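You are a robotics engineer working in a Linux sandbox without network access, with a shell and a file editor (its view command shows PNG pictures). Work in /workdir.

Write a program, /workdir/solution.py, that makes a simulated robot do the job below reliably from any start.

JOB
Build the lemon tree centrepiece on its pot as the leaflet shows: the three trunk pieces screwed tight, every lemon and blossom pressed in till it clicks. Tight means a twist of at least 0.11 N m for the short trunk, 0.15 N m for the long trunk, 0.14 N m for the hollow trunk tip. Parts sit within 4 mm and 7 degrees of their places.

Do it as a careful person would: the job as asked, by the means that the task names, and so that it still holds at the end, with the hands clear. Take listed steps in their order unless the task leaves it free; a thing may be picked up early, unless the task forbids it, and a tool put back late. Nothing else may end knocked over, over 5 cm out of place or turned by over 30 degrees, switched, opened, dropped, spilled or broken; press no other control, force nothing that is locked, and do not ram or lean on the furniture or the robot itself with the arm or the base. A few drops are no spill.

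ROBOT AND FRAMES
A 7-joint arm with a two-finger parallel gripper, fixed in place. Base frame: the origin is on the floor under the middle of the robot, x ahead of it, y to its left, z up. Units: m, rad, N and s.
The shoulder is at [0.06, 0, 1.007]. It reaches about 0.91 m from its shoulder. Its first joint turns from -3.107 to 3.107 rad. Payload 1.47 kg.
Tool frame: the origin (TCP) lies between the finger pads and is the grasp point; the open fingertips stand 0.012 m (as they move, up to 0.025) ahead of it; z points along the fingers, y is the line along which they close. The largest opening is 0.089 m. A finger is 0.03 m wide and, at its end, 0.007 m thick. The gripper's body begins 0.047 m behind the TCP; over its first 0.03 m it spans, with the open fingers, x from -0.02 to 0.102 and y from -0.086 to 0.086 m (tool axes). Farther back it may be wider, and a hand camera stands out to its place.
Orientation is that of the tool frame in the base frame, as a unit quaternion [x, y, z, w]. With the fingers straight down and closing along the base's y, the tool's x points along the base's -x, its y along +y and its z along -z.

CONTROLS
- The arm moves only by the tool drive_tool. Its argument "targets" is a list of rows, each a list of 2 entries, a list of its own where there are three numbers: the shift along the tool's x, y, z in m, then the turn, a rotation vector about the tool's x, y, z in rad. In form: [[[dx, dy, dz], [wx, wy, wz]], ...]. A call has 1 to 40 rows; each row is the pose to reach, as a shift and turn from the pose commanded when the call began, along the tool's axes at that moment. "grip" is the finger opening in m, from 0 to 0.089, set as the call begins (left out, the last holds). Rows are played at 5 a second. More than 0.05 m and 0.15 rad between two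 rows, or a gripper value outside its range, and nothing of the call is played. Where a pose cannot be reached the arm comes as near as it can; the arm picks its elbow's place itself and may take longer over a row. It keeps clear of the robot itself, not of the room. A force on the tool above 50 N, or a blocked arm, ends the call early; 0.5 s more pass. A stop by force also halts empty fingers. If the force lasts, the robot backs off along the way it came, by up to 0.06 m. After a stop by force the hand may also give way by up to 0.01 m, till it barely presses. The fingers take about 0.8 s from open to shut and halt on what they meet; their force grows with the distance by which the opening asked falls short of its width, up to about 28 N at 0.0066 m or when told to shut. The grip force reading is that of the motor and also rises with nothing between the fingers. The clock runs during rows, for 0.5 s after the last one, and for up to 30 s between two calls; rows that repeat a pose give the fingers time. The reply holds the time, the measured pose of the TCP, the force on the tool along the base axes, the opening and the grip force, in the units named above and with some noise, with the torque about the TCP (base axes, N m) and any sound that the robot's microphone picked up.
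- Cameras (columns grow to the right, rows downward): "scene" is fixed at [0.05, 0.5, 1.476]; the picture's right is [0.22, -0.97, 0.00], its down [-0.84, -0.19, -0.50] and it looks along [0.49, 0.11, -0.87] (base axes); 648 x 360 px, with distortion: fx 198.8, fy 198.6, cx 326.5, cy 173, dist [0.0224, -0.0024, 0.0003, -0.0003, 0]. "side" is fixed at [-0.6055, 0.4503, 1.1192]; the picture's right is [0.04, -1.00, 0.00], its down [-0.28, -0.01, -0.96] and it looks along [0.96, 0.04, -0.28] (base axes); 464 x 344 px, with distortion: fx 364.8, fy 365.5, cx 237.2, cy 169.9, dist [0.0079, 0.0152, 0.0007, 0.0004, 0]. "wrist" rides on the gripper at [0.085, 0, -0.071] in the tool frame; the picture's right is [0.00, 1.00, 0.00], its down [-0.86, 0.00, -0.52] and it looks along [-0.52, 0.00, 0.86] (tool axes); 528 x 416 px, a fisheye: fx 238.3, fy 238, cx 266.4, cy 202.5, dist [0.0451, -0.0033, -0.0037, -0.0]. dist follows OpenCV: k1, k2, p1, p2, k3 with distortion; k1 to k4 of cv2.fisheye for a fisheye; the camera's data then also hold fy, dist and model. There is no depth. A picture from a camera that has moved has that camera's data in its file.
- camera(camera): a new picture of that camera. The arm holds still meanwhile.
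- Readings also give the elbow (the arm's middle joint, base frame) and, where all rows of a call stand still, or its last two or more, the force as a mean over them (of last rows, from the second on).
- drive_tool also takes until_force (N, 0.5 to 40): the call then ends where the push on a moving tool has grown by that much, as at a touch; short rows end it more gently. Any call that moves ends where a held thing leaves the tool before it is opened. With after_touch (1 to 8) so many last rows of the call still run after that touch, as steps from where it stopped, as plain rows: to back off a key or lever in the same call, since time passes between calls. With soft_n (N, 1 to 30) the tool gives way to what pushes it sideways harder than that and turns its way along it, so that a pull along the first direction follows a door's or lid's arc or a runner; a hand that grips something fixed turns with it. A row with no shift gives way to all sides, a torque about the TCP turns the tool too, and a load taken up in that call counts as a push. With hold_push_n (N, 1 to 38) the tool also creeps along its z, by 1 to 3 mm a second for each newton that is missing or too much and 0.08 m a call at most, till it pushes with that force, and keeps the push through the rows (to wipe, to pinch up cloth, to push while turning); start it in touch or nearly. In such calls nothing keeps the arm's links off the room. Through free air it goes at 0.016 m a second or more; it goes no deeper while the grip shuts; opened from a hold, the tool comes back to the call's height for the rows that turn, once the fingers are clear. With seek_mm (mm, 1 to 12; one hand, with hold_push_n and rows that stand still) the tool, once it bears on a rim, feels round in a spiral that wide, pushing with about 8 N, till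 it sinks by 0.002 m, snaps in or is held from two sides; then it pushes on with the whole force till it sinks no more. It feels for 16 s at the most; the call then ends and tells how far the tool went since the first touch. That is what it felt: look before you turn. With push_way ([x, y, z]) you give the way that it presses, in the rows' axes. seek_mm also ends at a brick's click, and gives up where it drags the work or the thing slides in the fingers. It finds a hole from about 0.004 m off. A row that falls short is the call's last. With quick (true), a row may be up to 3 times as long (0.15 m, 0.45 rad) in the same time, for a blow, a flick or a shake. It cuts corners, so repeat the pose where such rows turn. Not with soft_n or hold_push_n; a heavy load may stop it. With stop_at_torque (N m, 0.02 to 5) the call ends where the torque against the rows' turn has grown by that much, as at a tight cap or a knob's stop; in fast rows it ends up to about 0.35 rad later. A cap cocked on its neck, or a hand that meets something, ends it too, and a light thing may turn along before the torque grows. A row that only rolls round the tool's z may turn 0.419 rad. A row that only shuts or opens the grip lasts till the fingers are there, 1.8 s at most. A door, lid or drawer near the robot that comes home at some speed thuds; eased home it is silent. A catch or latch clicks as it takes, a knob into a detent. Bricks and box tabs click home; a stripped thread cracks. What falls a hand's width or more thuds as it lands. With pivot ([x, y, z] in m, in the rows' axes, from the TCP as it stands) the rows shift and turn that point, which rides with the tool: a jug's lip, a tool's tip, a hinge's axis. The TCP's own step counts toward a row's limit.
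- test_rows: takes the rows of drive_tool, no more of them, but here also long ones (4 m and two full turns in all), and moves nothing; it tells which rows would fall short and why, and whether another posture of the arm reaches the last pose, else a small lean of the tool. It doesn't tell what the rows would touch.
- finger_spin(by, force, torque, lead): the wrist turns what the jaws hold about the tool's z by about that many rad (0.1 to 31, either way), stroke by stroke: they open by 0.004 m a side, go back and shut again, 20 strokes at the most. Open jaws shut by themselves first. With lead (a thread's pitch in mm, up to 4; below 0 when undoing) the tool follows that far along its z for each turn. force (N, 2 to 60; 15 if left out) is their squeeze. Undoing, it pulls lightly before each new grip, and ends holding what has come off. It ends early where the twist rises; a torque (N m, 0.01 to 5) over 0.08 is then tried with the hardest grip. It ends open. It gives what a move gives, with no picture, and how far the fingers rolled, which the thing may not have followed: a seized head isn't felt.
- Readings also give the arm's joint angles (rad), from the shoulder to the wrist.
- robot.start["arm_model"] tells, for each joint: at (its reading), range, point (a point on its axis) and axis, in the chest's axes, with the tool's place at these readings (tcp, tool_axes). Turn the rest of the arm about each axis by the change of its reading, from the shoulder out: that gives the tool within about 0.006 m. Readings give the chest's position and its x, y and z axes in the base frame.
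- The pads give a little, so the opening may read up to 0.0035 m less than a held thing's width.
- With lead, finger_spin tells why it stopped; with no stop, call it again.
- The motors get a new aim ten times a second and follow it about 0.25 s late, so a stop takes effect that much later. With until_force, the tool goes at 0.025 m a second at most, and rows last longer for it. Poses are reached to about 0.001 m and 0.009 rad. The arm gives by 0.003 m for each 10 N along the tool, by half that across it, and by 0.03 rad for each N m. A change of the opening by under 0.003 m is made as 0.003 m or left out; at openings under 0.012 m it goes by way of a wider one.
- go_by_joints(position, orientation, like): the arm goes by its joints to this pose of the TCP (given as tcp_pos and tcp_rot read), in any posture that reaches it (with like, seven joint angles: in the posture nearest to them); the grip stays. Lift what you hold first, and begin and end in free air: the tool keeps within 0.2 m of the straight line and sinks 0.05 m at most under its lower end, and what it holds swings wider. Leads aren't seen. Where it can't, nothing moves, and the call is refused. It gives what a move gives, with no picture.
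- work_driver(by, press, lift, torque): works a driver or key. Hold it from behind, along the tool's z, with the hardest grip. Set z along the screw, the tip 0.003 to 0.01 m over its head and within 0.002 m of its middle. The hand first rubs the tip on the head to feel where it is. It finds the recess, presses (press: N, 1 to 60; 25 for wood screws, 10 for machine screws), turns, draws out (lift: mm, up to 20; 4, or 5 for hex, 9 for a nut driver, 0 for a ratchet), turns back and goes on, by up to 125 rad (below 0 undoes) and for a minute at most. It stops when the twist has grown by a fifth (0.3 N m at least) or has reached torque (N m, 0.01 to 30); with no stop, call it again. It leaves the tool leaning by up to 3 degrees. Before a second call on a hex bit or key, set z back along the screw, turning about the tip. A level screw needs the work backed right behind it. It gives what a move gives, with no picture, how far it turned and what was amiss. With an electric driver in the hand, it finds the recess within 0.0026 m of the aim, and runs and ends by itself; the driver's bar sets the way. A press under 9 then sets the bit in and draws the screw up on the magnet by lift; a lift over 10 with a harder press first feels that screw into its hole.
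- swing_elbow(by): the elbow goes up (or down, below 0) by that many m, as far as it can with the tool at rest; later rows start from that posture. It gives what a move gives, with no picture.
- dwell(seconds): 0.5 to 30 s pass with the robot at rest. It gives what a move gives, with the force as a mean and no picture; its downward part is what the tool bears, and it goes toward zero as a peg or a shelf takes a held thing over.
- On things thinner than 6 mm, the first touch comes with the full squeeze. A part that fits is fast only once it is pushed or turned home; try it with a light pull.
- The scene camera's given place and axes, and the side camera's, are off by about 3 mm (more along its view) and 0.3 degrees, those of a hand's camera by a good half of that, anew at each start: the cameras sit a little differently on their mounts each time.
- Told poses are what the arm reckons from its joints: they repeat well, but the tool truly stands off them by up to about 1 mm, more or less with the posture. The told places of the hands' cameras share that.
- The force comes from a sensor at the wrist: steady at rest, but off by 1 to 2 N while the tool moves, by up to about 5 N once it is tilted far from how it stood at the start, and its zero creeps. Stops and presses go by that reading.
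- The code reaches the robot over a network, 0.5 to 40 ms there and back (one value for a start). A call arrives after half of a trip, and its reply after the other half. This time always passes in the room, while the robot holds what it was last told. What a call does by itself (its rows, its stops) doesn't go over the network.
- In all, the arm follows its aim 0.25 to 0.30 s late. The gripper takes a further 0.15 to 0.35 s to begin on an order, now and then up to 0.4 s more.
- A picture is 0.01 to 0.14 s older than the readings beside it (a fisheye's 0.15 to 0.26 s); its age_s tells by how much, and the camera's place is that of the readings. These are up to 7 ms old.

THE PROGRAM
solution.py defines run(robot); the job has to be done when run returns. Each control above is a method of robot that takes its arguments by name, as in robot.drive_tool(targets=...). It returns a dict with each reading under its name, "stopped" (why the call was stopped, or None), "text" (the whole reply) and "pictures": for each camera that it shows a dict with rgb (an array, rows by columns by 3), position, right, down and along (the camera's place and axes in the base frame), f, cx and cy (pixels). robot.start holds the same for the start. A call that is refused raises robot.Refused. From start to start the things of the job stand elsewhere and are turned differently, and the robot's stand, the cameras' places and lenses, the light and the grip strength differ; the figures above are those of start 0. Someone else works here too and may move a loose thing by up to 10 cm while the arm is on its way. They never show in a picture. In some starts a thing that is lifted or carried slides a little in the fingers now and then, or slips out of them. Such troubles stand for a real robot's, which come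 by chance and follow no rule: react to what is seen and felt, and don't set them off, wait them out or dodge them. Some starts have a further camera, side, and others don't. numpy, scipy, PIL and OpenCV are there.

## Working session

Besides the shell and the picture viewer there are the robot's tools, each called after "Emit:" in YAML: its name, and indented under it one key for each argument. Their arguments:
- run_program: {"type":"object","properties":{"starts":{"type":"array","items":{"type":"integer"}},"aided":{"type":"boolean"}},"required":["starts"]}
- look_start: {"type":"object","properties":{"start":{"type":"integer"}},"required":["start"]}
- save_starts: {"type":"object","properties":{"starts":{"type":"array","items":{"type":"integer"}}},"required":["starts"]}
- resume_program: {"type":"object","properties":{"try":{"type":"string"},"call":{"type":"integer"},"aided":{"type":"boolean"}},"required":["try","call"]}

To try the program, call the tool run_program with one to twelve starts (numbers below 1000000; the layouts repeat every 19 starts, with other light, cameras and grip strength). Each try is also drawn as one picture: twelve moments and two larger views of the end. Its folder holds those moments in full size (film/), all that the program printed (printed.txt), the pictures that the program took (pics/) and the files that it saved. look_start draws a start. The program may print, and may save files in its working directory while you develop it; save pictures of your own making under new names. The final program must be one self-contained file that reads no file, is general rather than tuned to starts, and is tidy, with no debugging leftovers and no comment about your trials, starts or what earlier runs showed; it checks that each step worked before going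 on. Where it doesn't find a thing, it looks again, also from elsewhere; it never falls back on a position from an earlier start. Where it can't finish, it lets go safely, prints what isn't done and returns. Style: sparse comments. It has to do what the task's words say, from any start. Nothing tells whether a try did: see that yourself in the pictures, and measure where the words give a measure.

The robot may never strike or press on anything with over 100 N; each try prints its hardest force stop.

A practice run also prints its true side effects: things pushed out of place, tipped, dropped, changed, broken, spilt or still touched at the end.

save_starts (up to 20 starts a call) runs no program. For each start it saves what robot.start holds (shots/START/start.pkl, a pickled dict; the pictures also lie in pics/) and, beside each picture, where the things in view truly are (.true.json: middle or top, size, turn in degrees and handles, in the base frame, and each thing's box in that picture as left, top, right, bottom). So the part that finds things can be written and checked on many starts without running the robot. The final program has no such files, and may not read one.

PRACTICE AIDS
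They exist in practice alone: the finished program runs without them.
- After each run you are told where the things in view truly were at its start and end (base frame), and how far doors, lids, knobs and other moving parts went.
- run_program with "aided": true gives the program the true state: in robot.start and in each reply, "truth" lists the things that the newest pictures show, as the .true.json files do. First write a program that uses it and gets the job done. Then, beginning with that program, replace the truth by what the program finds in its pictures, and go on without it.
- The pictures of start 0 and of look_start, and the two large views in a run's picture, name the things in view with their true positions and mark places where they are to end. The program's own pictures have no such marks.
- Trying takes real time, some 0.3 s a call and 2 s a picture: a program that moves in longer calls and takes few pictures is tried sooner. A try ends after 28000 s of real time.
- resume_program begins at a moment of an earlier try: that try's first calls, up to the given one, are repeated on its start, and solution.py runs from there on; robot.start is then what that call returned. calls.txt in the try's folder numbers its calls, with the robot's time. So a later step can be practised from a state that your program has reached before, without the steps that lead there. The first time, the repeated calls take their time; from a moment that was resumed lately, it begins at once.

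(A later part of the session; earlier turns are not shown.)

Emit:
run_program:
  starts: [83,84,85,86,87,88,89,90,91,92]
  aided: true

```text
start 83: the program ran to its end; ended at 3683 s after 2190 calls; force stops 0; side effects: none; picture: runs/029_start83/film.png
truly, at the start (base frame, m): large leaf wreath middle [0.771, 0.11, 0.755], turned -29.0 degrees; small leaf wreath middle [0.337, 0.564, 0.755], turned -167.0 degrees; short trunk middle [0.613, 0.333, 0.779], turned 144.0 degrees; long trunk middle [0.478, 0.212, 0.793], turned -71.0 degrees; hollow trunk tip middle [0.618, 0.229, 0.763], turned 95.0 degrees; lemon pick middle [0.088, 0.732, 0.777], turned 166.0 degrees; lemon pick middle [0.084, 0.483, 0.783], turned -45.0 degrees; lemon pick middle [0.136, 0.431, 0.783], turned -45.0 degrees; lemon pick middle [0.173, 0.321, 0.777], turned -6.0 degrees; lemon pick middle [0.296, 0.328, 0.777], turned 111.0 degrees; lemon pick middle [0.19, 0.484, 0.783], turned -45.0 degrees; lemon pick middle [0.241, 0.257, 0.777], turned -108.0 degrees; blossom pick middle [0.494, 0.28, 0.765], turned 96.0 degrees; blossom pick middle [0.409, 0.198, 0.765], turned -103.0 degrees; blossom pick middle [0.464, 0.133, 0.765], turned 61.0 degrees; blossom pick middle [0.365, 0.16, 0.765], turned 98.0 degrees
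truly, at the end (base frame, m): large leaf wreath middle [0.427, 0.372, 0.857], turned 52.0 degrees; small leaf wreath middle [0.427, 0.371, 0.947], turned -158.0 degrees; short trunk middle [0.427, 0.371, 0.849], turned 159.0 degrees; long trunk middle [0.427, 0.371, 0.925], turned -11.0 degrees; hollow trunk tip middle [0.427, 0.37, 0.985], turned -2.0 degrees; lemon pick middle [0.088, 0.732, 0.777], turned 166.0 degrees; lemon pick middle [0.084, 0.483, 0.783], turned -45.0 degrees; lemon pick middle [0.466, 0.421, 0.881], turned -82.0 degrees; lemon pick middle [0.377, 0.41, 0.881], turned 15.0 degrees; lemon pick middle [0.476, 0.333, 0.881], turned -77.0 degrees; lemon pick middle [0.19, 0.484, 0.783], turned -45.0 degrees; lemon pick middle [0.388, 0.322, 0.881], turned 63.0 degrees; blossom pick middle [0.435, 0.302, 0.87], turned -66.0 degrees; blossom pick middle [0.418, 0.441, 0.87], turned 82.0 degrees; blossom pick middle [0.357, 0.363, 0.87], turned 24.0 degrees; blossom pick middle [0.496, 0.38, 0.87], turned 59.0 degrees
Setback: the blossom is not where it was
Setback: CHAOS drop
Setback: CHAOS drop
Setback: CHAOS drop
Setback: the trunk tip does not come tight
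Setback: the trunk tip does not come tight
Setback: the trunk tip does not come tight
Setback: the trunk tip does not come tight
Setback: the trunk tip does not come tight
Stopped: the trunk tip does not come tight
Not done: trunk tip, lemon, lemon, lemon, leafy lemon

start 84: the program ran to its end; ended at 3364 s after 2402 calls; force stops 0; side effects: none; picture: runs/029_start84/film.png
truly, at the start (base frame, m): large leaf wreath middle [0.746, 0.46, 0.755], turned -110.0 degrees; small leaf wreath middle [0.36, 0.622, 0.755], turned 142.0 degrees; short trunk middle [0.503, 0.351, 0.779], turned 166.0 degrees; long trunk middle [0.47, 0.312, 0.793], turned -16.0 degrees; hollow trunk tip middle [0.35, 0.185, 0.763], turned 76.0 degrees; lemon pick middle [0.134, 0.763, 0.777], turned -17.0 degrees; lemon pick middle [0.04, 0.526, 0.777], turned 56.0 degrees; lemon pick middle [0.209, 0.641, 0.777], turned -175.0 degrees; lemon pick middle [0.296, 0.473, 0.777], turned -44.0 degrees; lemon pick middle [0.141, 0.382, 0.777], turned -101.0 degrees; lemon pick middle [0.303, 0.738, 0.777], turned 1.0 degrees; lemon pick middle [0.343, 0.324, 0.777], turned 18.0 degrees; blossom pick middle [0.687, 0.002, 0.765], turned -83.0 degrees; blossom pick middle [0.431, 0.208, 0.765], turned 25.0 degrees; blossom pick middle [0.593, -0.009, 0.765], turned 67.0 degrees; blossom pick middle [0.423, 0.132, 0.765], turned 54.0 degrees
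truly, at the end (base frame, m): large leaf wreath middle [0.427, 0.442, 0.857], turned -145.0 degrees; small leaf wreath middle [0.428, 0.441, 0.947], turned -175.0 degrees; short trunk middle [0.427, 0.441, 0.849], turned 121.0 degrees; long trunk middle [0.427, 0.441, 0.925], turned 66.0 degrees; hollow trunk tip middle [0.427, 0.441, 0.985], turned 71.0 degrees; lemon pick middle [0.424, 0.485, 0.971], turned -27.0 degrees; lemon pick middle [0.391, 0.494, 0.881], turned 23.0 degrees; lemon pick middle [0.39, 0.415, 0.969], turned 148.0 degrees; lemon pick middle [0.479, 0.478, 0.881], turned -144.0 degrees; lemon pick middle [0.376, 0.406, 0.881], turned 10.0 degrees; lemon pick middle [0.467, 0.423, 0.971], turned 81.0 degrees; lemon pick middle [0.464, 0.391, 0.881], turned 68.0 degrees; blossom pick middle [0.44, 0.511, 0.87], turned 162.0 degrees; blossom pick middle [0.358, 0.454, 0.87], turned -156.0 degrees; blossom pick middle [0.496, 0.43, 0.87], turned 149.0 degrees; blossom pick middle [0.415, 0.373, 0.87], turned -153.0 degrees
Setback: CHAOS drop
Setback: CHAOS drop
Setback: the blossom is not where it was
Setback: CHAOS drop
Setback: the hand was stopped on its way
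Setback: the lemon does not go in
Setback: the lemon does not click
Setback: the small wreath is not where it was
Setback: the small wreath is not where it was
Setback: the lemon does not click
Setback: the lemon does not click
SKIPPED lemon the lemon does not click
Not done: lemon

start 85: the program ran to its end; ended at 2379 s after 1569 calls; force stops 0; side effects: none; picture: runs/029_start85/film.png
truly, at the start (base frame, m): large leaf wreath middle [0.697, 0.461, 0.755], turned 171.0 degrees; small leaf wreath middle [0.256, 0.665, 0.755], turned 149.0 degrees; short trunk middle [0.663, 0.03, 0.779], turned 57.0 degrees; long trunk middle [0.363, 0.209, 0.793], turned -62.0 degrees; hollow trunk tip middle [0.257, 0.218, 0.763], turned 11.0 degrees; lemon pick middle [-0.086, 0.695, 0.777], turned -29.0 degrees; lemon pick middle [-0.003, 0.507, 0.777], turned 15.0 degrees; lemon pick middle [0.187, 0.319, 0.777], turned 134.0 degrees; lemon pick middle [0.074, 0.424, 0.777], turned 23.0 degrees; lemon pick middle [0.045, 0.745, 0.777], turned 34.0 degrees; lemon pick middle [0.208, 0.418, 0.777], turned -2.0 degrees; lemon pick middle [0.385, 0.608, 0.777], turned 129.0 degrees; blossom pick middle [0.241, 0.283, 0.765], turned 130.0 degrees; blossom pick middle [0.536, 0.327, 0.765], turned 57.0 degrees; blossom pick middle [0.437, 0.358, 0.765], turned -12.0 degrees; blossom pick middle [0.446, 0.274, 0.765], turned -125.0 degrees
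truly, at the end (base frame, m): large leaf wreath middle [0.356, 0.441, 0.857], turned 131.0 degrees; small leaf wreath middle [0.356, 0.442, 0.947], turned -169.0 degrees; short trunk middle [0.356, 0.441, 0.849], turned 117.0 degrees; long trunk middle [0.356, 0.441, 0.925], turned -54.0 degrees; hollow trunk tip middle [0.356, 0.441, 0.985], turned 8.0 degrees; lemon pick middle [0.398, 0.428, 0.971], turned 122.0 degrees; lemon pick middle [0.403, 0.483, 0.881], turned -154.0 degrees; lemon pick middle [0.308, 0.4, 0.881], turned -170.0 degrees; lemon pick middle [0.397, 0.394, 0.881], turned -71.0 degrees; lemon pick middle [0.348, 0.485, 0.971], turned -134.0 degrees; lemon pick middle [0.314, 0.489, 0.881], turned -36.0 degrees; lemon pick middle [0.323, 0.413, 0.971], turned -175.0 degrees; blossom pick middle [0.351, 0.372, 0.87], turned -175.0 degrees; blossom pick middle [0.36, 0.511, 0.87], turned -156.0 degrees; blossom pick middle [0.425, 0.437, 0.87], turned -61.0 degrees; blossom pick middle [0.286, 0.446, 0.87], turned 112.0 degrees
Setback: CHAOS drop
Setback: CHAOS drop
Setback: there is no free way
Setback: there is no free way
Setback: there is no free way
Setback: there is no free way
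The lemon tree is built.

start 86: the program ran to its end; ended at 3583 s after 2017 calls; force stops 0; side effects: none; picture: runs/029_start86/film.png
truly, at the start (base frame, m): large leaf wreath middle [0.73, -0.257, 0.755], turned -113.0 degrees; small leaf wreath middle [0.606, 0.357, 0.755], turned -87.0 degrees; short trunk middle [0.565, -0.229, 0.779], turned 13.0 degrees; long trunk middle [0.471, -0.159, 0.793], turned -70.0 degrees; hollow trunk tip middle [0.373, 0.03, 0.763], turned -116.0 degrees; lemon pick middle [0.323, 0.518, 0.777], turned 51.0 degrees; lemon pick middle [0.608, 0.508, 0.777], turned 134.0 degrees; lemon pick middle [0.442, 0.096, 0.777], turned 124.0 degrees; lemon pick middle [0.648, 0.252, 0.777], turned -81.0 degrees; lemon pick middle [0.514, 0.583, 0.777], turned 41.0 degrees; lemon pick middle [0.414, 0.628, 0.777], turned -176.0 degrees; lemon pick middle [0.696, 0.062, 0.777], turned 24.0 degrees; blossom pick middle [0.615, -0.071, 0.765], turned -178.0 degrees; blossom pick middle [0.506, -0.106, 0.765], turned 30.0 degrees; blossom pick middle [0.368, -0.153, 0.765], turned 163.0 degrees; blossom pick middle [0.398, -0.341, 0.765], turned -26.0 degrees
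truly, at the end (base frame, m): large leaf wreath middle [0.564, 0.111, 0.857], turned -81.0 degrees; small leaf wreath middle [0.564, 0.111, 0.947], turned -83.0 degrees; short trunk middle [0.564, 0.11, 0.849], turned 58.0 degrees; long trunk middle [0.564, 0.11, 0.925], turned -113.0 degrees; hollow trunk tip middle [0.563, 0.11, 0.985], turned -99.0 degrees; lemon pick middle [0.574, 0.049, 0.881], turned -166.0 degrees; lemon pick middle [0.608, 0.508, 0.777], turned 134.0 degrees; lemon pick middle [0.502, 0.101, 0.881], turned -164.0 degrees; lemon pick middle [0.626, 0.121, 0.881], turned -147.0 degrees; lemon pick middle [0.514, 0.583, 0.777], turned 41.0 degrees; lemon pick middle [0.414, 0.628, 0.777], turned -176.0 degrees; lemon pick middle [0.554, 0.173, 0.881], turned 107.0 degrees; blossom pick middle [0.605, 0.168, 0.87], turned 146.0 degrees; blossom pick middle [0.621, 0.07, 0.87], turned 99.0 degrees; blossom pick middle [0.524, 0.054, 0.87], turned 52.0 degrees; blossom pick middle [0.508, 0.152, 0.87], turned -46.0 degrees
Setback: the lemon is not where it was
Setback: CHAOS drop
Setback: CHAOS drop
Setback: the trunk tip does not come tight
Setback: the trunk tip does not come tight
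Setback: the trunk tip does not come tight
Setback: the trunk tip does not come tight
Setback: the trunk tip does not come tight
Setback: the trunk tip does not come tight
Stopped: the trunk tip does not come tight
Not done: trunk tip, lemon, lemon, lemon, leafy lemon

start 87: the program ran to its end; ended at 4337 s after 2581 calls; force stops 0; side effects: tree lemon on the floor; picture: runs/029_start87/film.png
truly, at the start (base frame, m): large leaf wreath middle [0.749, -0.273, 0.755], turned -171.0 degrees; small leaf wreath middle [0.653, 0.255, 0.755], turned 177.0 degrees; short trunk middle [0.391, 0.164, 0.779], turned -86.0 degrees; long trunk middle [0.431, -0.202, 0.793], turned -107.0 degrees; hollow trunk tip middle [0.427, 0.059, 0.763], turned -172.0 degrees; lemon pick middle [0.415, 0.354, 0.777], turned 138.0 degrees; lemon pick middle [0.665, 0.391, 0.777], turned -22.0 degrees; lemon pick middle [0.416, 0.271, 0.777], turned -79.0 degrees; lemon pick middle [0.468, 0.179, 0.783], turned -87.0 degrees; lemon pick middle [0.426, 0.492, 0.777], turned -3.0 degrees; lemon pick middle [0.475, -0.014, 0.777], turned 62.0 degrees; lemon pick middle [0.643, 0.138, 0.777], turned 85.0 degrees; blossom pick middle [0.57, -0.133, 0.765], turned -17.0 degrees; blossom pick middle [0.612, -0.215, 0.765], turned -36.0 degrees; blossom pick middle [0.458, -0.095, 0.765], turned -177.0 degrees; blossom pick middle [0.407, -0.048, 0.765], turned 80.0 degrees
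truly, at the end (base frame, m): large leaf wreath middle [0.614, 0.01, 0.857], turned -173.0 degrees; small leaf wreath middle [0.614, 0.009, 0.947], turned 157.0 degrees; short trunk middle [0.614, 0.01, 0.849], turned 107.0 degrees; long trunk middle [0.614, 0.01, 0.925], turned -95.0 degrees; hollow trunk tip middle [0.614, 0.009, 0.985], turned 3.0 degrees; lemon pick middle [0.622, -0.053, 0.881], turned 21.0 degrees; lemon pick middle [0.665, 0.391, 0.777], turned -22.0 degrees; lemon pick middle [0.676, 0.017, 0.881], turned 123.0 degrees; lemon pick middle [-0.363, 0.244, 0.022], turned -137.0 degrees; lemon pick middle [0.426, 0.492, 0.777], turned -3.0 degrees; lemon pick middle [0.552, 0.003, 0.881], turned 53.0 degrees; lemon pick middle [0.607, 0.072, 0.881], turned 74.0 degrees; blossom pick middle [0.657, 0.065, 0.87], turned -147.0 degrees; blossom pick middle [0.669, -0.034, 0.87], turned 31.0 degrees; blossom pick middle [0.571, -0.045, 0.87], turned -155.0 degrees; blossom pick middle [0.559, 0.053, 0.87], turned -4.0 degrees
Setback: CHAOS drop
Setback: CHAOS drop
Setback: the blossom does not go in
Setback: CHAOS drop
Setback: the trunk tip does not come tight
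Setback: the trunk tip does not come tight
Setback: the trunk tip does not come tight
Setback: the trunk tip does not come tight
Setback: the trunk tip does not come tight
Setback: the trunk tip does not come tight
Stopped: the trunk tip does not come tight
Not done: trunk tip, lemon, lemon, lemon, leafy lemon

start 88: the program ran to its end; ended at 4868 s after 3176 calls; force stops 0; side effects: none; picture: runs/029_start88/film.png
truly, at the start (base frame, m): large leaf wreath middle [0.702, -0.085, 0.755], turned -96.0 degrees; small leaf wreath middle [0.615, 0.382, 0.755], turned -31.0 degrees; short trunk middle [0.51, -0.217, 0.779], turned 165.0 degrees; long trunk middle [0.44, 0.078, 0.793], turned -91.0 degrees; hollow trunk tip middle [0.39, 0.04, 0.763], turned -57.0 degrees; lemon pick middle [0.642, 0.532, 0.777], turned 98.0 degrees; lemon pick middle [0.418, 0.161, 0.777], turned -79.0 degrees; lemon pick middle [0.424, 0.241, 0.777], turned 66.0 degrees; lemon pick middle [0.401, 0.334, 0.783], turned -90.0 degrees; lemon pick middle [0.367, 0.644, 0.777], turned -130.0 degrees; lemon pick middle [0.566, 0.518, 0.777], turned -176.0 degrees; lemon pick middle [0.477, 0.334, 0.783], turned -90.0 degrees; blossom pick middle [0.694, -0.232, 0.765], turned 61.0 degrees; blossom pick middle [0.386, -0.287, 0.765], turned 5.0 degrees; blossom pick middle [0.375, -0.015, 0.765], turned -102.0 degrees; blossom pick middle [0.347, 0.201, 0.765], turned -37.0 degrees
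truly, at the end (base frame, m): large leaf wreath middle [0.564, 0.16, 0.857], turned -95.0 degrees; small leaf wreath middle [0.564, 0.16, 0.947], turned -94.0 degrees; short trunk middle [0.564, 0.16, 0.849], turned -150.0 degrees; long trunk middle [0.564, 0.16, 0.925], turned 22.0 degrees; hollow trunk tip middle [0.564, 0.16, 0.985], turned -18.0 degrees; lemon pick middle [0.501, 0.165, 0.881], turned -28.0 degrees; lemon pick middle [0.584, 0.121, 0.971], turned -68.0 degrees; lemon pick middle [0.52, 0.164, 0.971], turned 96.0 degrees; lemon pick middle [0.589, 0.197, 0.971], turned 19.0 degrees; lemon pick middle [0.569, 0.223, 0.881], turned 119.0 degrees; lemon pick middle [0.559, 0.097, 0.881], turned -122.0 degrees; lemon pick middle [0.627, 0.155, 0.881], turned -125.0 degrees; blossom pick middle [0.617, 0.205, 0.87], turned -79.0 degrees; blossom pick middle [0.519, 0.214, 0.87], turned 3.0 degrees; blossom pick middle [0.511, 0.115, 0.87], turned -25.0 degrees; blossom pick middle [0.609, 0.107, 0.87], turned -42.0 degrees
Setback: CHAOS drop
Setback: the hand met something
Setback: the hand met something
Setback: the hand met something
Setback: the hand met something
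Setback: the hand met something
Setback: the hand met something
Setback: CHAOS drop
Setback: the blossom is not where it was
Setback: CHAOS drop
Setback: the hand met something
Setback: the hand met something
Setback: the hand met something
Setback: the hand met something
Setback: the hand met something
Setback: the hand met something
Setback: the hand met something
Setback: there is no free way
The lemon tree is built.

start 89: the program ran to its end; ended at 2298 s after 1544 calls; force stops 0; side effects: none; picture: runs/029_start89/film.png
truly, at the start (base frame, m): large leaf wreath middle [0.698, -0.199, 0.755], turned 178.0 degrees; small leaf wreath middle [0.576, 0.452, 0.755], turned 8.0 degrees; short trunk middle [0.367, -0.246, 0.779], turned -80.0 degrees; long trunk middle [0.466, 0.09, 0.793], turned -54.0 degrees; hollow trunk tip middle [0.609, 0.011, 0.763], turned 118.0 degrees; lemon pick middle [0.452, 0.327, 0.777], turned -16.0 degrees; lemon pick middle [0.351, 0.532, 0.783], turned -90.0 degrees; lemon pick middle [0.351, 0.458, 0.783], turned -90.0 degrees; lemon pick middle [0.345, 0.129, 0.777], turned 100.0 degrees; lemon pick middle [0.427, 0.532, 0.783], turned -90.0 degrees; lemon pick middle [0.335, 0.231, 0.777], turned 31.0 degrees; lemon pick middle [0.631, 0.641, 0.777], turned 109.0 degrees; blossom pick middle [0.466, -0.106, 0.765], turned -162.0 degrees; blossom pick middle [0.387, 0.003, 0.765], turned 160.0 degrees; blossom pick middle [0.476, -0.033, 0.765], turned 156.0 degrees; blossom pick middle [0.514, 0.041, 0.765], turned 178.0 degrees
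truly, at the end (base frame, m): large leaf wreath middle [0.514, 0.211, 0.857], turned -94.0 degrees; small leaf wreath middle [0.514, 0.21, 0.947], turned 26.0 degrees; short trunk middle [0.514, 0.21, 0.849], turned -6.0 degrees; long trunk middle [0.514, 0.21, 0.925], turned 59.0 degrees; hollow trunk tip middle [0.514, 0.21, 0.985], turned 138.0 degrees; lemon pick middle [0.519, 0.273, 0.881], turned -77.0 degrees; lemon pick middle [0.471, 0.213, 0.971], turned 10.0 degrees; lemon pick middle [0.576, 0.206, 0.881], turned -154.0 degrees; lemon pick middle [0.451, 0.216, 0.881], turned 152.0 degrees; lemon pick middle [0.539, 0.247, 0.971], turned -93.0 degrees; lemon pick middle [0.509, 0.148, 0.881], turned -154.0 degrees; lemon pick middle [0.534, 0.171, 0.971], turned -179.0 degrees; blossom pick middle [0.559, 0.158, 0.87], turned -63.0 degrees; blossom pick middle [0.46, 0.165, 0.87], turned 59.0 degrees; blossom pick middle [0.468, 0.264, 0.87], turned -164.0 degrees; blossom pick middle [0.567, 0.256, 0.87], turned -158.0 degrees
Setback: CHAOS drop
Setback: the hand was stopped on its way
The lemon tree is built.

start 90: the program ran to its end; ended at 2662 s after 1843 calls; force stops 0; side effects: none; picture: runs/029_start90/film.png
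truly, at the start (base frame, m): large leaf wreath middle [0.739, -0.051, 0.755], turned 132.0 degrees; small leaf wreath middle [0.573, 0.406, 0.755], turned -41.0 degrees; short trunk middle [0.345, 0.11, 0.779], turned 114.0 degrees; long trunk middle [0.464, -0.111, 0.793], turned -112.0 degrees; hollow trunk tip middle [0.339, -0.27, 0.763], turned 165.0 degrees; lemon pick middle [0.404, 0.723, 0.777], turned -81.0 degrees; lemon pick middle [0.362, 0.524, 0.783], turned -89.0 degrees; lemon pick middle [0.315, 0.38, 0.777], turned -68.0 degrees; lemon pick middle [0.338, 0.248, 0.777], turned 176.0 degrees; lemon pick middle [0.438, 0.525, 0.783], turned -89.0 degrees; lemon pick middle [0.605, 0.549, 0.777], turned 124.0 degrees; lemon pick middle [0.44, 0.377, 0.783], turned -89.0 degrees; blossom pick middle [0.576, 0.038, 0.765], turned 69.0 degrees; blossom pick middle [0.282, 0.142, 0.765], turned 112.0 degrees; blossom pick middle [0.425, 0.036, 0.765], turned 135.0 degrees; blossom pick middle [0.409, 0.139, 0.765], turned 101.0 degrees
truly, at the end (base frame, m): large leaf wreath middle [0.514, 0.21, 0.857], turned 170.0 degrees; small leaf wreath middle [0.514, 0.21, 0.947], turned -100.0 degrees; short trunk middle [0.514, 0.21, 0.849], turned 132.0 degrees; long trunk middle [0.514, 0.21, 0.925], turned -87.0 degrees; hollow trunk tip middle [0.514, 0.21, 0.985], turned -136.0 degrees; lemon pick middle [0.542, 0.244, 0.971], turned 76.0 degrees; lemon pick middle [0.576, 0.199, 0.881], turned -113.0 degrees; lemon pick middle [0.503, 0.149, 0.881], turned 56.0 degrees; lemon pick middle [0.451, 0.221, 0.881], turned -149.0 degrees; lemon pick middle [0.471, 0.217, 0.971], turned -72.0 degrees; lemon pick middle [0.529, 0.169, 0.971], turned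 -171.0 degrees; lemon pick middle [0.525, 0.272, 0.881], turned -83.0 degrees; blossom pick middle [0.554, 0.153, 0.87], turned -1.0 degrees; blossom pick middle [0.456, 0.17, 0.87], turned 177.0 degrees; blossom pick middle [0.571, 0.251, 0.87], turned -40.0 degrees; blossom pick middle [0.473, 0.268, 0.87], turned -37.0 degrees
Setback: CHAOS drop
Setback: CHAOS drop
Setback: CHAOS drop
Setback: the hand met something
Setback: the hand met something
Setback: no leafy lemon can be reached
Setback: the hand met something
The lemon tree is built.

start 91: the program ran to its end; ended at 4934 s after 3977 calls; force stops 0; side effects: tree crown on the floor; picture: runs/029_start91/film.png
truly, at the start (base frame, m): large leaf wreath middle [0.75, 0.208, 0.755], turned 104.0 degrees; small leaf wreath middle [0.367, 0.519, 0.755], turned -42.0 degrees; short trunk middle [0.656, 0.078, 0.779], turned 121.0 degrees; long trunk middle [0.519, 0.036, 0.793], turned -45.0 degrees; hollow trunk tip middle [0.75, -0.024, 0.763], turned 89.0 degrees; lemon pick middle [0.104, 0.602, 0.777], turned -138.0 degrees; lemon pick middle [0.226, 0.541, 0.777], turned 56.0 degrees; lemon pick middle [0.399, 0.212, 0.777], turned 82.0 degrees; lemon pick middle [0.353, 0.142, 0.777], turned -85.0 degrees; lemon pick middle [0.326, 0.635, 0.777], turned 158.0 degrees; lemon pick middle [0.429, 0.39, 0.777], turned -128.0 degrees; lemon pick middle [0.324, 0.253, 0.777], turned -171.0 degrees; blossom pick middle [0.485, -0.006, 0.765], turned -26.0 degrees; blossom pick middle [0.79, -0.096, 0.765], turned 130.0 degrees; blossom pick middle [0.697, -0.122, 0.765], turned 134.0 degrees; blossom pick middle [0.541, 0.141, 0.765], turned -35.0 degrees
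truly, at the end (base frame, m): large leaf wreath middle [0.499, 0.3, 0.857], turned 132.0 degrees; small leaf wreath middle [0.498, 0.299, 0.947], turned -48.0 degrees; short trunk middle [0.498, 0.3, 0.849], turned 134.0 degrees; long trunk middle [0.498, 0.3, 0.925], turned -80.0 degrees; hollow trunk tip middle [0.498, 0.3, 0.985], turned 87.0 degrees; lemon pick middle [0.465, 0.269, 0.971], turned 150.0 degrees; lemon pick middle [0.452, 0.257, 0.881], turned -99.0 degrees; lemon pick middle [0.545, 0.342, 0.881], turned -72.0 degrees; lemon pick middle [0.457, 0.347, 0.881], turned 31.0 degrees; lemon pick middle [0.54, 0.286, 0.971], turned 92.0 degrees; lemon pick middle [0.488, 0.342, 0.971], turned -109.0 degrees; lemon pick middle [0.541, 0.253, 0.881], turned 35.0 degrees; blossom pick middle [0.495, 0.23, 0.87], turned -30.0 degrees; blossom pick middle [0.569, 0.296, 0.87], turned 96.0 degrees; blossom pick middle [0.502, 0.37, 0.87], turned -169.0 degrees; blossom pick middle [0.429, 0.303, 0.87], turned 83.0 degrees
Setback: CHAOS drop
Setback: CHAOS drop
Setback: CHAOS drop
Setback: the lemon does not go in
Setback: CHAOS drop
Setback: the leafy lemon does not go in
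Setback: the leafy lemon does not go in
Setback: the leafy lemon does not go in
Setback: the leafy lemon does not go in
Setback: the leafy lemon does not go in
Setback: the leafy lemon does not go in
SKIPPED leafy lemon the leafy lemon does not go in
Not done: leafy lemon

start 92: the program ran to its end; ended at 3400 s after 2058 calls; force stops 0; side effects: none; picture: runs/029_start92/film.png
truly, at the start (base frame, m): large leaf wreath middle [0.749, -0.122, 0.755], turned -5.0 degrees; small leaf wreath middle [0.658, 0.372, 0.755], turned 26.0 degrees; short trunk middle [0.662, 0.051, 0.779], turned -170.0 degrees; long trunk middle [0.565, -0.109, 0.793], turned -57.0 degrees; hollow trunk tip middle [0.579, 0.048, 0.763], turned 21.0 degrees; lemon pick middle [0.699, 0.547, 0.777], turned 126.0 degrees; lemon pick middle [0.405, 0.483, 0.777], turned -126.0 degrees; lemon pick middle [0.54, 0.674, 0.777], turned 71.0 degrees; lemon pick middle [0.485, 0.156, 0.777], turned 100.0 degrees; lemon pick middle [0.527, 0.482, 0.783], turned -90.0 degrees; lemon pick middle [0.448, 0.64, 0.777], turned 41.0 degrees; lemon pick middle [0.473, 0.03, 0.777], turned 58.0 degrees; blossom pick middle [0.484, -0.076, 0.765], turned -30.0 degrees; blossom pick middle [0.477, -0.32, 0.765], turned 167.0 degrees; blossom pick middle [0.511, -0.232, 0.765], turned -178.0 degrees; blossom pick middle [0.604, -0.016, 0.765], turned -93.0 degrees
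truly, at the end (base frame, m): large leaf wreath middle [0.615, 0.16, 0.857], turned 1.0 degrees; small leaf wreath middle [0.614, 0.159, 0.947], turned 30.0 degrees; short trunk middle [0.614, 0.16, 0.849], turned -124.0 degrees; long trunk middle [0.614, 0.16, 0.925], turned -44.0 degrees; hollow trunk tip middle [0.614, 0.16, 0.985], turned -8.0 degrees; lemon pick middle [0.699, 0.547, 0.777], turned 126.0 degrees; lemon pick middle [0.613, 0.224, 0.881], turned 130.0 degrees; lemon pick middle [0.54, 0.674, 0.777], turned 71.0 degrees; lemon pick middle [0.616, 0.097, 0.881], turned -124.0 degrees; lemon pick middle [0.678, 0.162, 0.881], turned -133.0 degrees; lemon pick middle [0.448, 0.64, 0.777], turned 41.0 degrees; lemon pick middle [0.552, 0.159, 0.881], turned -138.0 degrees; blossom pick middle [0.566, 0.11, 0.87], turned -133.0 degrees; blossom pick middle [0.665, 0.112, 0.87], turned 79.0 degrees; blossom pick middle [0.564, 0.209, 0.87], turned 11.0 degrees; blossom pick middle [0.663, 0.211, 0.87], turned -79.0 degrees
Setback: CHAOS drop
Setback: the hand was stopped on its way
Setback: CHAOS drop
Setback: the trunk tip does not come tight
Setback: the trunk tip does not come tight
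Setback: the trunk tip does not come tight
Setback: the trunk tip does not come tight
Setback: the trunk tip does not come tight
Stopped: the trunk tip does not come tight
Not done: trunk tip, lemon, lemon, lemon, leafy lemon
```

```bash
cd /workdir; ls; ls runs | tail -15; wc -l src/*
```

```text
build.sh
c1.py
cal0.npy
cam.py
devtail.py
dv.py
ed.py
ev.py
feas.py
feas2.py
g1.py
g2.py
g3.py
hopt.py
hv.py
kin.py
lg.sh
mkheld.py
mkres.py
mock.py
pecks.py
pics
runs
sh.sh
shots
solution.py
src
st.py
start0
stress.py
t1.py
t2.py
t3.py
tr.py
truth.py
v
vw.py
x1.py
x2.py
x3.py
x4.py
x5.py
x6.py
x7.py
x_chaos.py
x_chaos2.py
x_drop.py
xlib.py
026_start80
026_start81
026_start82
027_start73
028_start75
029_start83
029_start84
029_start85
029_start86
029_start87
029_start88
029_start89
029_start90
029_start91
029_start92
  152 src/a_core.py
  104 src/b_view.py
  251 src/c_kit.py
  216 src/d_chart.py
  105 src/e_hand.py
  169 src/f_room.py
  192 src/g_build.py
  151 src/h_plan.py
  393 src/i_build.py
 1733 total
```

```bash
cd /workdir; cat src/i_build.py
```

```text
# ---------------------------------------------------------------- building

TIGHT = {SHORT_TRUNK: 0.11, LONG_TRUNK: 0.15, TRUNK_TIP: 0.14}
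GIVE = 0.00055
ATTEMPTS = 14


def likeliest_hole(aim, touches):
    """Where a hole near the aim most likely lies, after these touches (foot, load) that missed it."""
    ticks = np.arange(-0.0045, 0.0046, 0.0001)
    spots = aim + np.stack(np.meshgrid(ticks, ticks, [0.0]), -1)
    feet, loads = map(np.array, zip(*touches))
    gaps = apart(spots, feet)
    # Close to the hole, a chamfer lets the foot sink a little and pushes it inward.
    chamfer = ramp(-gaps, -0.0016, -0.0005)
    rims = feet[:, 2] + 0.0009 * chamfer
    uneven = (rims - np.median(rims, -1, keepdims=True)) / 0.0002
    inward = (unit((spots - feet)[..., :2]) * loads[:, :2]).sum(-1) / np.maximum(loads[:, 2], 1.5)
    missed = 1 - 0.85 * np.exp(-(gaps / 0.0004) ** 4)
    odds = (missed * np.exp(chamfer * (5 * inward - 0.7 * chamfer)) / (1 + uneven ** 2)).prod(-1)
    off = apart(spots[:, :, 0], aim)
    odds *= np.exp(-0.5 * (off / 0.0008) ** 2) + 0.03 * np.exp(-off / 0.0012)
    return spots.reshape(-1, 3)[ndimage.gaussian_filter(odds, 3).argmax()]


class Builder(Scene):
    def __init__(self, robot):
        super().__init__(robot)
        self.setbacks, self.shunned = 0, []

    def foot(self):
        return self.hand.p + self.hand.R @ self.held.base

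    # -- picking

    def free_spots(self, kind, cloud):
        pot = self.built[0].base
        return table_seats(kind, np.r_[cloud, np.linspace(pot, pot + 0.3 * level(heading(pot)), 60)], self.table)

    def set_aside(self, parts):
        """The first of these parts that can be stood elsewhere, a grip on it and the spots for it; or None."""
        for part in parts:
            cloud = self.cloud(part)
            spots = self.free_spots(part.kind, cloud)
            if held := best_grip(cloud, part, spots):
                return part, held, spots
        return None

    def plan(self, seats):
        """A part, a grip on it, and where to bring it: to these seats, or to a stopover."""
        kind, standing = seats[0].kind, [p for p in self.loose if p.upright]
        if kind is SHORT_TRUNK or kind is LONG_TRUNK:
            later = [p for p in standing if p.kind not in KIT[:3]]
            if move := self.set_aside(p for p in later if gets_shut_in(self.cloud(p), p, self.built[0])):
                return move
        parts = sorted((p for p in self.loose if p.kind is kind), key=lambda p: apart(p.base, SHOULDER))
        parts = sorted(parts[len(seats) - 1::-1] + parts[len(seats):], key=lambda p: p.upright)
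        for detours, part in product(((), ("lay",), ("stand",), ("lay", "stand")), parts):
            cloud = np.vstack([self.cloud(part)] + self.shunned)
            if leg := first_leg(cloud, part, seats, self.free_spots(kind, cloud), detours):
                note("detours", detours)  # DEV
                return part, *leg
        shunned, self.shunned = self.shunned, []
        if move := self.set_aside(other for reach, part, other in product((0.07, 0.14), parts, standing)
                                  if other is not part and apart(other.points, part.middle).min() < reach):
            return move
        for part in parts:
            if not part.upright and not shunned and (way := shoving_way(self.cloud(part), part, self.table)):
                self.shove(part, *way)
                raise Trouble(f"the {kind.name} lay shut in")
        raise Trouble(f"no {kind.name} can be reached" if parts else f"no {kind.name} was found")

    def shove(self, part, held, shift):
        hand, (p, R) = self.hand, tool_pose(part, held)
        note("shove", part.middle, shift, R[:, 2])  # DEV
        hand.grip(0)
        self.travel((p - 0.06 * R[:, 2], R))
        if not hand.go(p, step=0.005, until_force=4):
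            hand.shift(shift, step=0.003, until_force=4)
        hand.slide(-0.06 * R[:, 2], 0.012)

    def pick(self, part, held, wary):
        hand, kind, guess, views = self.hand, part.kind, copy(part), []
        lean = 0.0 if part.upright else 0.06
        spread = [0.004, 0.004, 0.002, lean, lean, 2 * lean + 0.05 * bool(kind.period)]

        def look_again():
            view = hand.look()
            if not views and wary:
                self.check_neighbours(view, part)
            views.append(view.past(self.in_front(view, part)))
            self.measure(part, views[-1:], spread)
            found = self.measure(guess, views, spread)
            part.base, part.turn = found.base, found.turn if part.upright else resting(found.axis)

        hand.grip(opening(held))
        p, R = tool_pose(part, held)
        # Should this grip fail, the next plan keeps the camera away from here, and so takes another one.
        self.origin, self.shunned = part, self.shunned + [p + R @ LENS]
        way, overhead = way_in(part, R), -(R @ LENS) * [1, 1, 0]
        self.travel(*[(p + 0.06 * way + rise * UP + share * overhead, R)
                      for rise in (0.04, 0.09, 0.01) for share in (0.75, 0.35, 0)])
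        look_again()
        p, R = tool_pose(part, held)
        gap = max(0.035, ((part.points - p - 0.025 * R[:, 2]) @ way).max() + 0.012)
        self.travel(*[(p + s * way, R) for s in (gap, 0.06, 0.7 * gap)])
        look_again()
        middle = held.at(kind.grip_height)
        hand.steer(middle, part.at(kind.grip_height) + (hand.p - p) @ way * way, 0.001)
        hand.steer(middle, part.at(kind.grip_height), 0.0006)
        look_again()
        hand.steer(middle, part.at(kind.grip_height))
        self.held, self.setbacks = part.seen_from(hand.p, hand.R), 0
        self.loose.remove(part)
        hand.grip(0)
        self.check_hold()
        hand.slide((0.035 if part.upright else 0.06) * way, 0.012)
        self.look_in_hand()

    # -- placing

    def bear_down(self, zero, force, floor, step=0.002):
        """Lowers the held part until it bears with this force, clicks or reaches the floor; gives way sideways."""
        hand, clicks = self.hand, self.hand.clicks
        for _ in range(40):
            load = hand.force - zero
            if load[2] >= force or self.foot()[2] <= floor or hand.clicks > clicks:
                break
            aside = 0.0002 * (load - np.clip(load, -0.7, 0.7)) * [1, 1, 0]
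            down = min(step, GIVE * (force - load[2]) + 0.0004) if load[2] > 1 else step
            if hand.shift(aside - down * UP, rest=2):
                raise Trouble("the hand was stopped as it pushed")
        return hand.force[2] - zero[2]

    def unload(self, zero):
        for _ in range(4):
            load = self.hand.force - zero
            if np.linalg.norm(load) < 1.5:
                return
            self.hand.shift(load * [0.0002, 0.0002, 0.85 * GIVE], step=0.004, rest=2)

    def approach(self, seat, spin):
        """Brings the held part just over its seat, measuring both on the way."""
        hand, views = self.hand, []
        for stops in [((0.04, 0.3), (0.04, 0), (0.07, 0), (0.1, 0))] + 3 * [((0.015, 0),)]:
            p, R = tool_pose(spun(seat.place, spin), self.held)
            if len(views) > 1 and np.linalg.norm(rotvec(R @ hand.R.T)) < 0.025:
                return
            overhead = -(R @ LENS) * [1, 1, 0]
            self.travel(*[(p + (seat.entry + rise) * UP + share * overhead, R) for rise, share in stops])
            views.append(self.look_in_hand())
            if seat.entry and seat.kind not in WREATHS and unit(views[-1].eye - seat.place.at(seat.entry))[2] > 0.45:
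                with suppress(Trouble):
                    self.measure_tree(seat.bearer, views, 0.001)
            if len(views) > 1 and seat.entry == SOCKET:
                # From this low, the green stem shows against the socket's ring.
                hand.steer(self.held.base, seat.place.at(SOCKET + 0.0035), 0.001)
                self.look_in_hand()

    def feel_in(self, seat):
        """Tries the likeliest spots with light touches until the held part enters; returns the force at rest."""
        hand, aim = self.hand, seat.place.base + seat.entry * UP
        rim, touches = aim[2], []
        for _ in range(60 if self.setbacks else 24):
            spot, rise = (likeliest_hole(aim, touches), 0.0012) if touches else (aim, 0.003)
            hand.steer(self.held.base, np.r_[spot[:2], rim + rise])
            zero = hand.force
            self.bear_down(zero, 1.5, rim - 0.005, 0.0015)
            self.check_hold()
            note("peck", len(touches), mm(self.foot() - aim), hand.force - zero)  # DEV
            if self.foot()[2] < rim - 0.0044:
                return zero
            touches.append((self.foot(), hand.force - zero))
            rim = max(foot[2] for foot, _ in touches)
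            hand.slide(0.003 * UP)
        raise Trouble(f"the {seat.kind.name} does not go in")

    def let_go(self, zero):
        self.unload(zero)
        width, self.held = max(self.hand.width, self.held.kind.width), None
        self.hand.grip(width + RELEASE_GAP)

    def put_down(self, spots=()):
        """Sets the held part on one of these spots, on a free one, or back where it was; a setback passes one over."""
        hand, kind, cloud, origin = self.hand, self.held.kind, self.cloud(), self.origin
        free = self.free_spots(kind, cloud)
        choices = [spots, [] if is_askew(self.held) else free, [] if origin.upright else beds(origin, free)]
        landings = [way[1:] for way in (landing(cloud, self.held, seats) for seats in choices) if way[0] > 0]
        landings.append((Seat(kind, origin, np.zeros(3), 0.0, origin.turn), 0))
        seat, spin = landings[max(self.setbacks - 2, 0) % len(landings)]
        part, width = spun(seat.place, spin), opening(self.held)
        self.approach(seat, spin)
        hand.steer(self.held.base, part.base + 0.005 * UP, 0.002)
        zero = hand.force
        self.bear_down(zero, 1.5, part.base[2] - 0.012, 0.0015)
        part.base = np.r_[self.foot()[:2], part.base[2]]
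        self.loose.append(part)
        self.let_go(zero)
        hand.grip(width)
        hand.slide(0.06 * UP, 0.012)

    def place(self, seats):
        """Puts the held part into one of these seats and returns that; puts it down if this grip will not do."""
        hand, kind = self.hand, self.held.kind
        room, seat, spin = landing(self.cloud(), self.held, seats)
        if room <= 0 or is_askew(self.held) or kind is not seat.kind:
            return self.put_down()
        self.approach(seat, spin)
        clicks, floor = hand.clicks, seat.place.base[2]
        zero = self.feel_in(seat)
        if kind in WREATHS:
            hand.shift((floor + 0.004 - self.foot()[2]) * UP, step=0.0015, rest=2, until_force=3)
        load = self.bear_down(zero, 4, floor - 0.006) if hand.clicks == clicks else 4
        note("down", mm(self.foot() - seat.place.base), load)  # DEV
        self.check_hold()
        if load < 2 or self.foot()[2] > floor + 0.009:
            raise Trouble(f"the {kind.name} does not come to its seat")
        if kind in PICKS and hand.clicks == clicks:
            self.bear_down(zero, 26, floor - 0.006)
            note("pressed", mm(self.foot() - seat.place.base), hand.force - zero, hand.clicks - clicks)  # DEV
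        part = Part(kind, seat.place.base, hand.R @ self.held.turn if kind.period else np.eye(3))
        part.fast = kind in WREATHS or (kind in PICKS and hand.clicks > clicks)
        self.built.append(part)
        if kind in TRUNKS:
            self.unload(zero)
            part.base = np.r_[self.foot()[:2], floor]
        self.let_go(zero)
        return seat

    # -- fastening

    def come_over(self, part, grips, width, height):
        """Brings the upright hand to a height over its freest grip on a part that is built in; returns that grip."""
        cloud = self.cloud(part)
        held = max(grips, key=lambda held: ease(cloud, part, held, width))
        p, R = tool_pose(part, held)
        self.hand.slide(0.05 * UP, 0.012)
        self.hand.grip(width)
        self.travel((p + height * UP, R))
        return held

    def screw_tight(self, part):
        hand, kind = self.hand, part.kind
        upright = grip_on(part, orientation(0), kind.grip_depth)
        offset = hand.p + hand.R @ upright.base - part.base
        if between(hand.R[:, 2], -UP) > 0.03 or np.abs(offset - THREAD * UP).max() > 0.004:
            self.come_over(part, [spun(upright, spin) for spin in SPINS], kind.width + PICK_GAP, 0.06)
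        hand.steer(upright.base, part.base + THREAD * UP, 0.0005)
        R = rot(max(hand.joints[6] - 2.0, 0) * UP) @ hand.R
        left = 2 * np.pi * THREAD / PITCH + 9
        while left > 0.5:
            stopped = hand.call("finger_spin", by=min(left, 31.0), force=15.0, torque=0.12, lead=1000 * PITCH)
            left -= np.inf if stopped else max(hand.reading["fingers rolled"], 3)
        # The pads slip round the trunk's flats, so the twist comes in waves.
        peak = 0.0
        for _ in range(3):
            hand.go(hand.p, R, rest=1)
            zero = hand.twist
            hand.grip(0)
            for _ in range(24):
                hand.shift(np.zeros(3), turn=-0.037 * UP, rest=2)
                peak = max(peak, hand.twist - zero)
                if peak > 0.25:
                    break
            note("twists", np.round([_, peak], 2))  # DEV
            hand.grip(kind.width + RELEASE_GAP)
            if peak > 0.23:
                return
        if peak < TIGHT[kind] + 0.03:
            raise Trouble(f"the {kind.name} does not come tight")

    def press_home(self, part):
        """Presses on a part's top with the shut fingers until it clicks."""
        hand, top = self.hand, max(shape.points[:, 2].max() for shape in part.kind.shapes)
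        turn = orientation(0).T
        under = Part(part.kind, (fingertip(0) + top) * UP, turn)
        held = self.come_over(part, [spun(under, spin) for spin in SPINS], 0.0, 0.035)
        self.held, clicks = held, hand.clicks
        try:
            hand.steer(held.base, part.base + 0.009 * UP, 0.001)
            zero = hand.force
            self.bear_down(zero, 34, part.base[2] - 0.008)
            note("topped", mm(self.foot() - part.base), hand.force - zero, hand.clicks - clicks)  # DEV
            self.unload(zero)
        finally:
            self.held = None
        if hand.clicks == clicks:
            raise Trouble(f"the {part.kind.name} does not click")

    def fasten(self, part):
        if not part.fast:
            (self.screw_tight if part.kind in TRUNKS else self.press_home)(part)
            part.fast = True
        self.hand.slide(0.06 * UP, 0.012)

    def inspect(self):
        """Measures the tree's topmost wreath and its top anew."""
        views, frame = self.look_at_tree(), [p for p in self.built if p.kind not in PICKS]
        for part in frame[-2:]:
            if part.kind in WREATHS or part is frame[-1]:
                self.measure_tree(part, views, 0.002)

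    # -- the job

    def recover(self):
        """Backs off after a setback and, unless it tries once more with what it holds, takes stock again."""
        hand = self.hand
        self.setbacks += 1
        if self.held is not None:
            hand.call("dwell", seconds=1.0)
            if self.is_empty():
                self.held = None
        if hand.p[2] < 1.05:
            hand.shift(0.04 * UP, step=0.012)
        if self.held is not None and self.setbacks > 1:
            self.put_down()
        if self.held is None:
            self.survey()
            self.inspect()

    def mount(self, seats):
        """Builds one part into one of these seats, and strikes that seat off."""
        seat, trouble = None, None
        for attempt in range(ATTEMPTS):
            try:
                if trouble:
                    trouble = None
                    self.recover()
                if seat is None:
                    if self.held is None:
                        part, held, goal = self.plan(seats)
                        self.pick(part, held, wary=attempt == 0)
                        if goal is not seats:
                            self.put_down(goal)
                    if self.held is not None:
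                        seat = self.place(seats)
                    if seat is None and not self.loose[-1].upright:
                        self.survey()
                if seat is not None:
                    self.fasten(self.built[-1])
                    if seat.kind not in PICKS:
                        self.inspect()
                    seats.remove(seat)
                    self.shunned = []
                    return self.built[-1]
            except Trouble as error:
                trouble = error
                print("Setback:", trouble)
        raise trouble or Trouble(f"no grip brings the {seats[0].kind.name} to its seat")

    def fill(self, seats):
        return [self.mount(seats) for _ in range(len(seats))][-1]

    def build(self):
        self.calibrate_on(self.find_pot())
        self.survey()
        pot = self.built[0]
        short = self.fill([Seat(SHORT_TRUNK, pot, 0.07 * UP, 0.016)])
        large = self.fill([Seat(LARGE_WREATH, short, 0.032 * UP, STUD, rot(self.front * UP))])
        long = self.fill([Seat(LONG_TRUNK, large, HUB * UP, 0.016)])
        self.fill(socket_seats(LEMON, large, LOWER_SOCKETS))
        self.fill(socket_seats(BLOSSOM, large, BLOSSOM_SOCKETS))
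        facing = self.front + np.pi + wrap(bearing(large.turn[:, 0]) - self.front, np.pi / 2)
        small = self.fill([Seat(SMALL_WREATH, long, 0.06 * UP, STUD, rot(facing * UP))])
        tip = self.fill([Seat(TRUNK_TIP, small, HUB * UP, 0.016)])
        self.fill(socket_seats(LEMON, small, UPPER_SOCKETS))
        self.fill([Seat(LEAFY_LEMON, tip, (0.046 - SOCKET) * UP, SOCKET)])

    def withdraw(self):
        """Puts down what is still held and takes the hand clear."""
        hand = self.hand
        if self.held is not None:
            self.put_down()
        if hand.p[2] < 1.15:
            hand.slide(0.05 * UP, 0.012)
        hand.grip(WIDEST)
        if self.built:
            ahead = heading(self.built[0].base)
            self.travel(*[self.outlook(ahead + turn, 0.38, 1.2, 0) for turn in (0.8, -0.8)])


def run(robot):
    builder = Builder(robot)
    for step in builder.build, builder.withdraw:
        try:
            step()
        except Exception as trouble:
            note(traceback.format_exc())  # DEV
            print("Stopped:", trouble)
    undone = [p.kind for p in builder.built[1:] if not p.fast] + builder.missing()
    print("Not done: " + ", ".join(kind.name for kind in undone) if undone else "The lemon tree is built.")
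```

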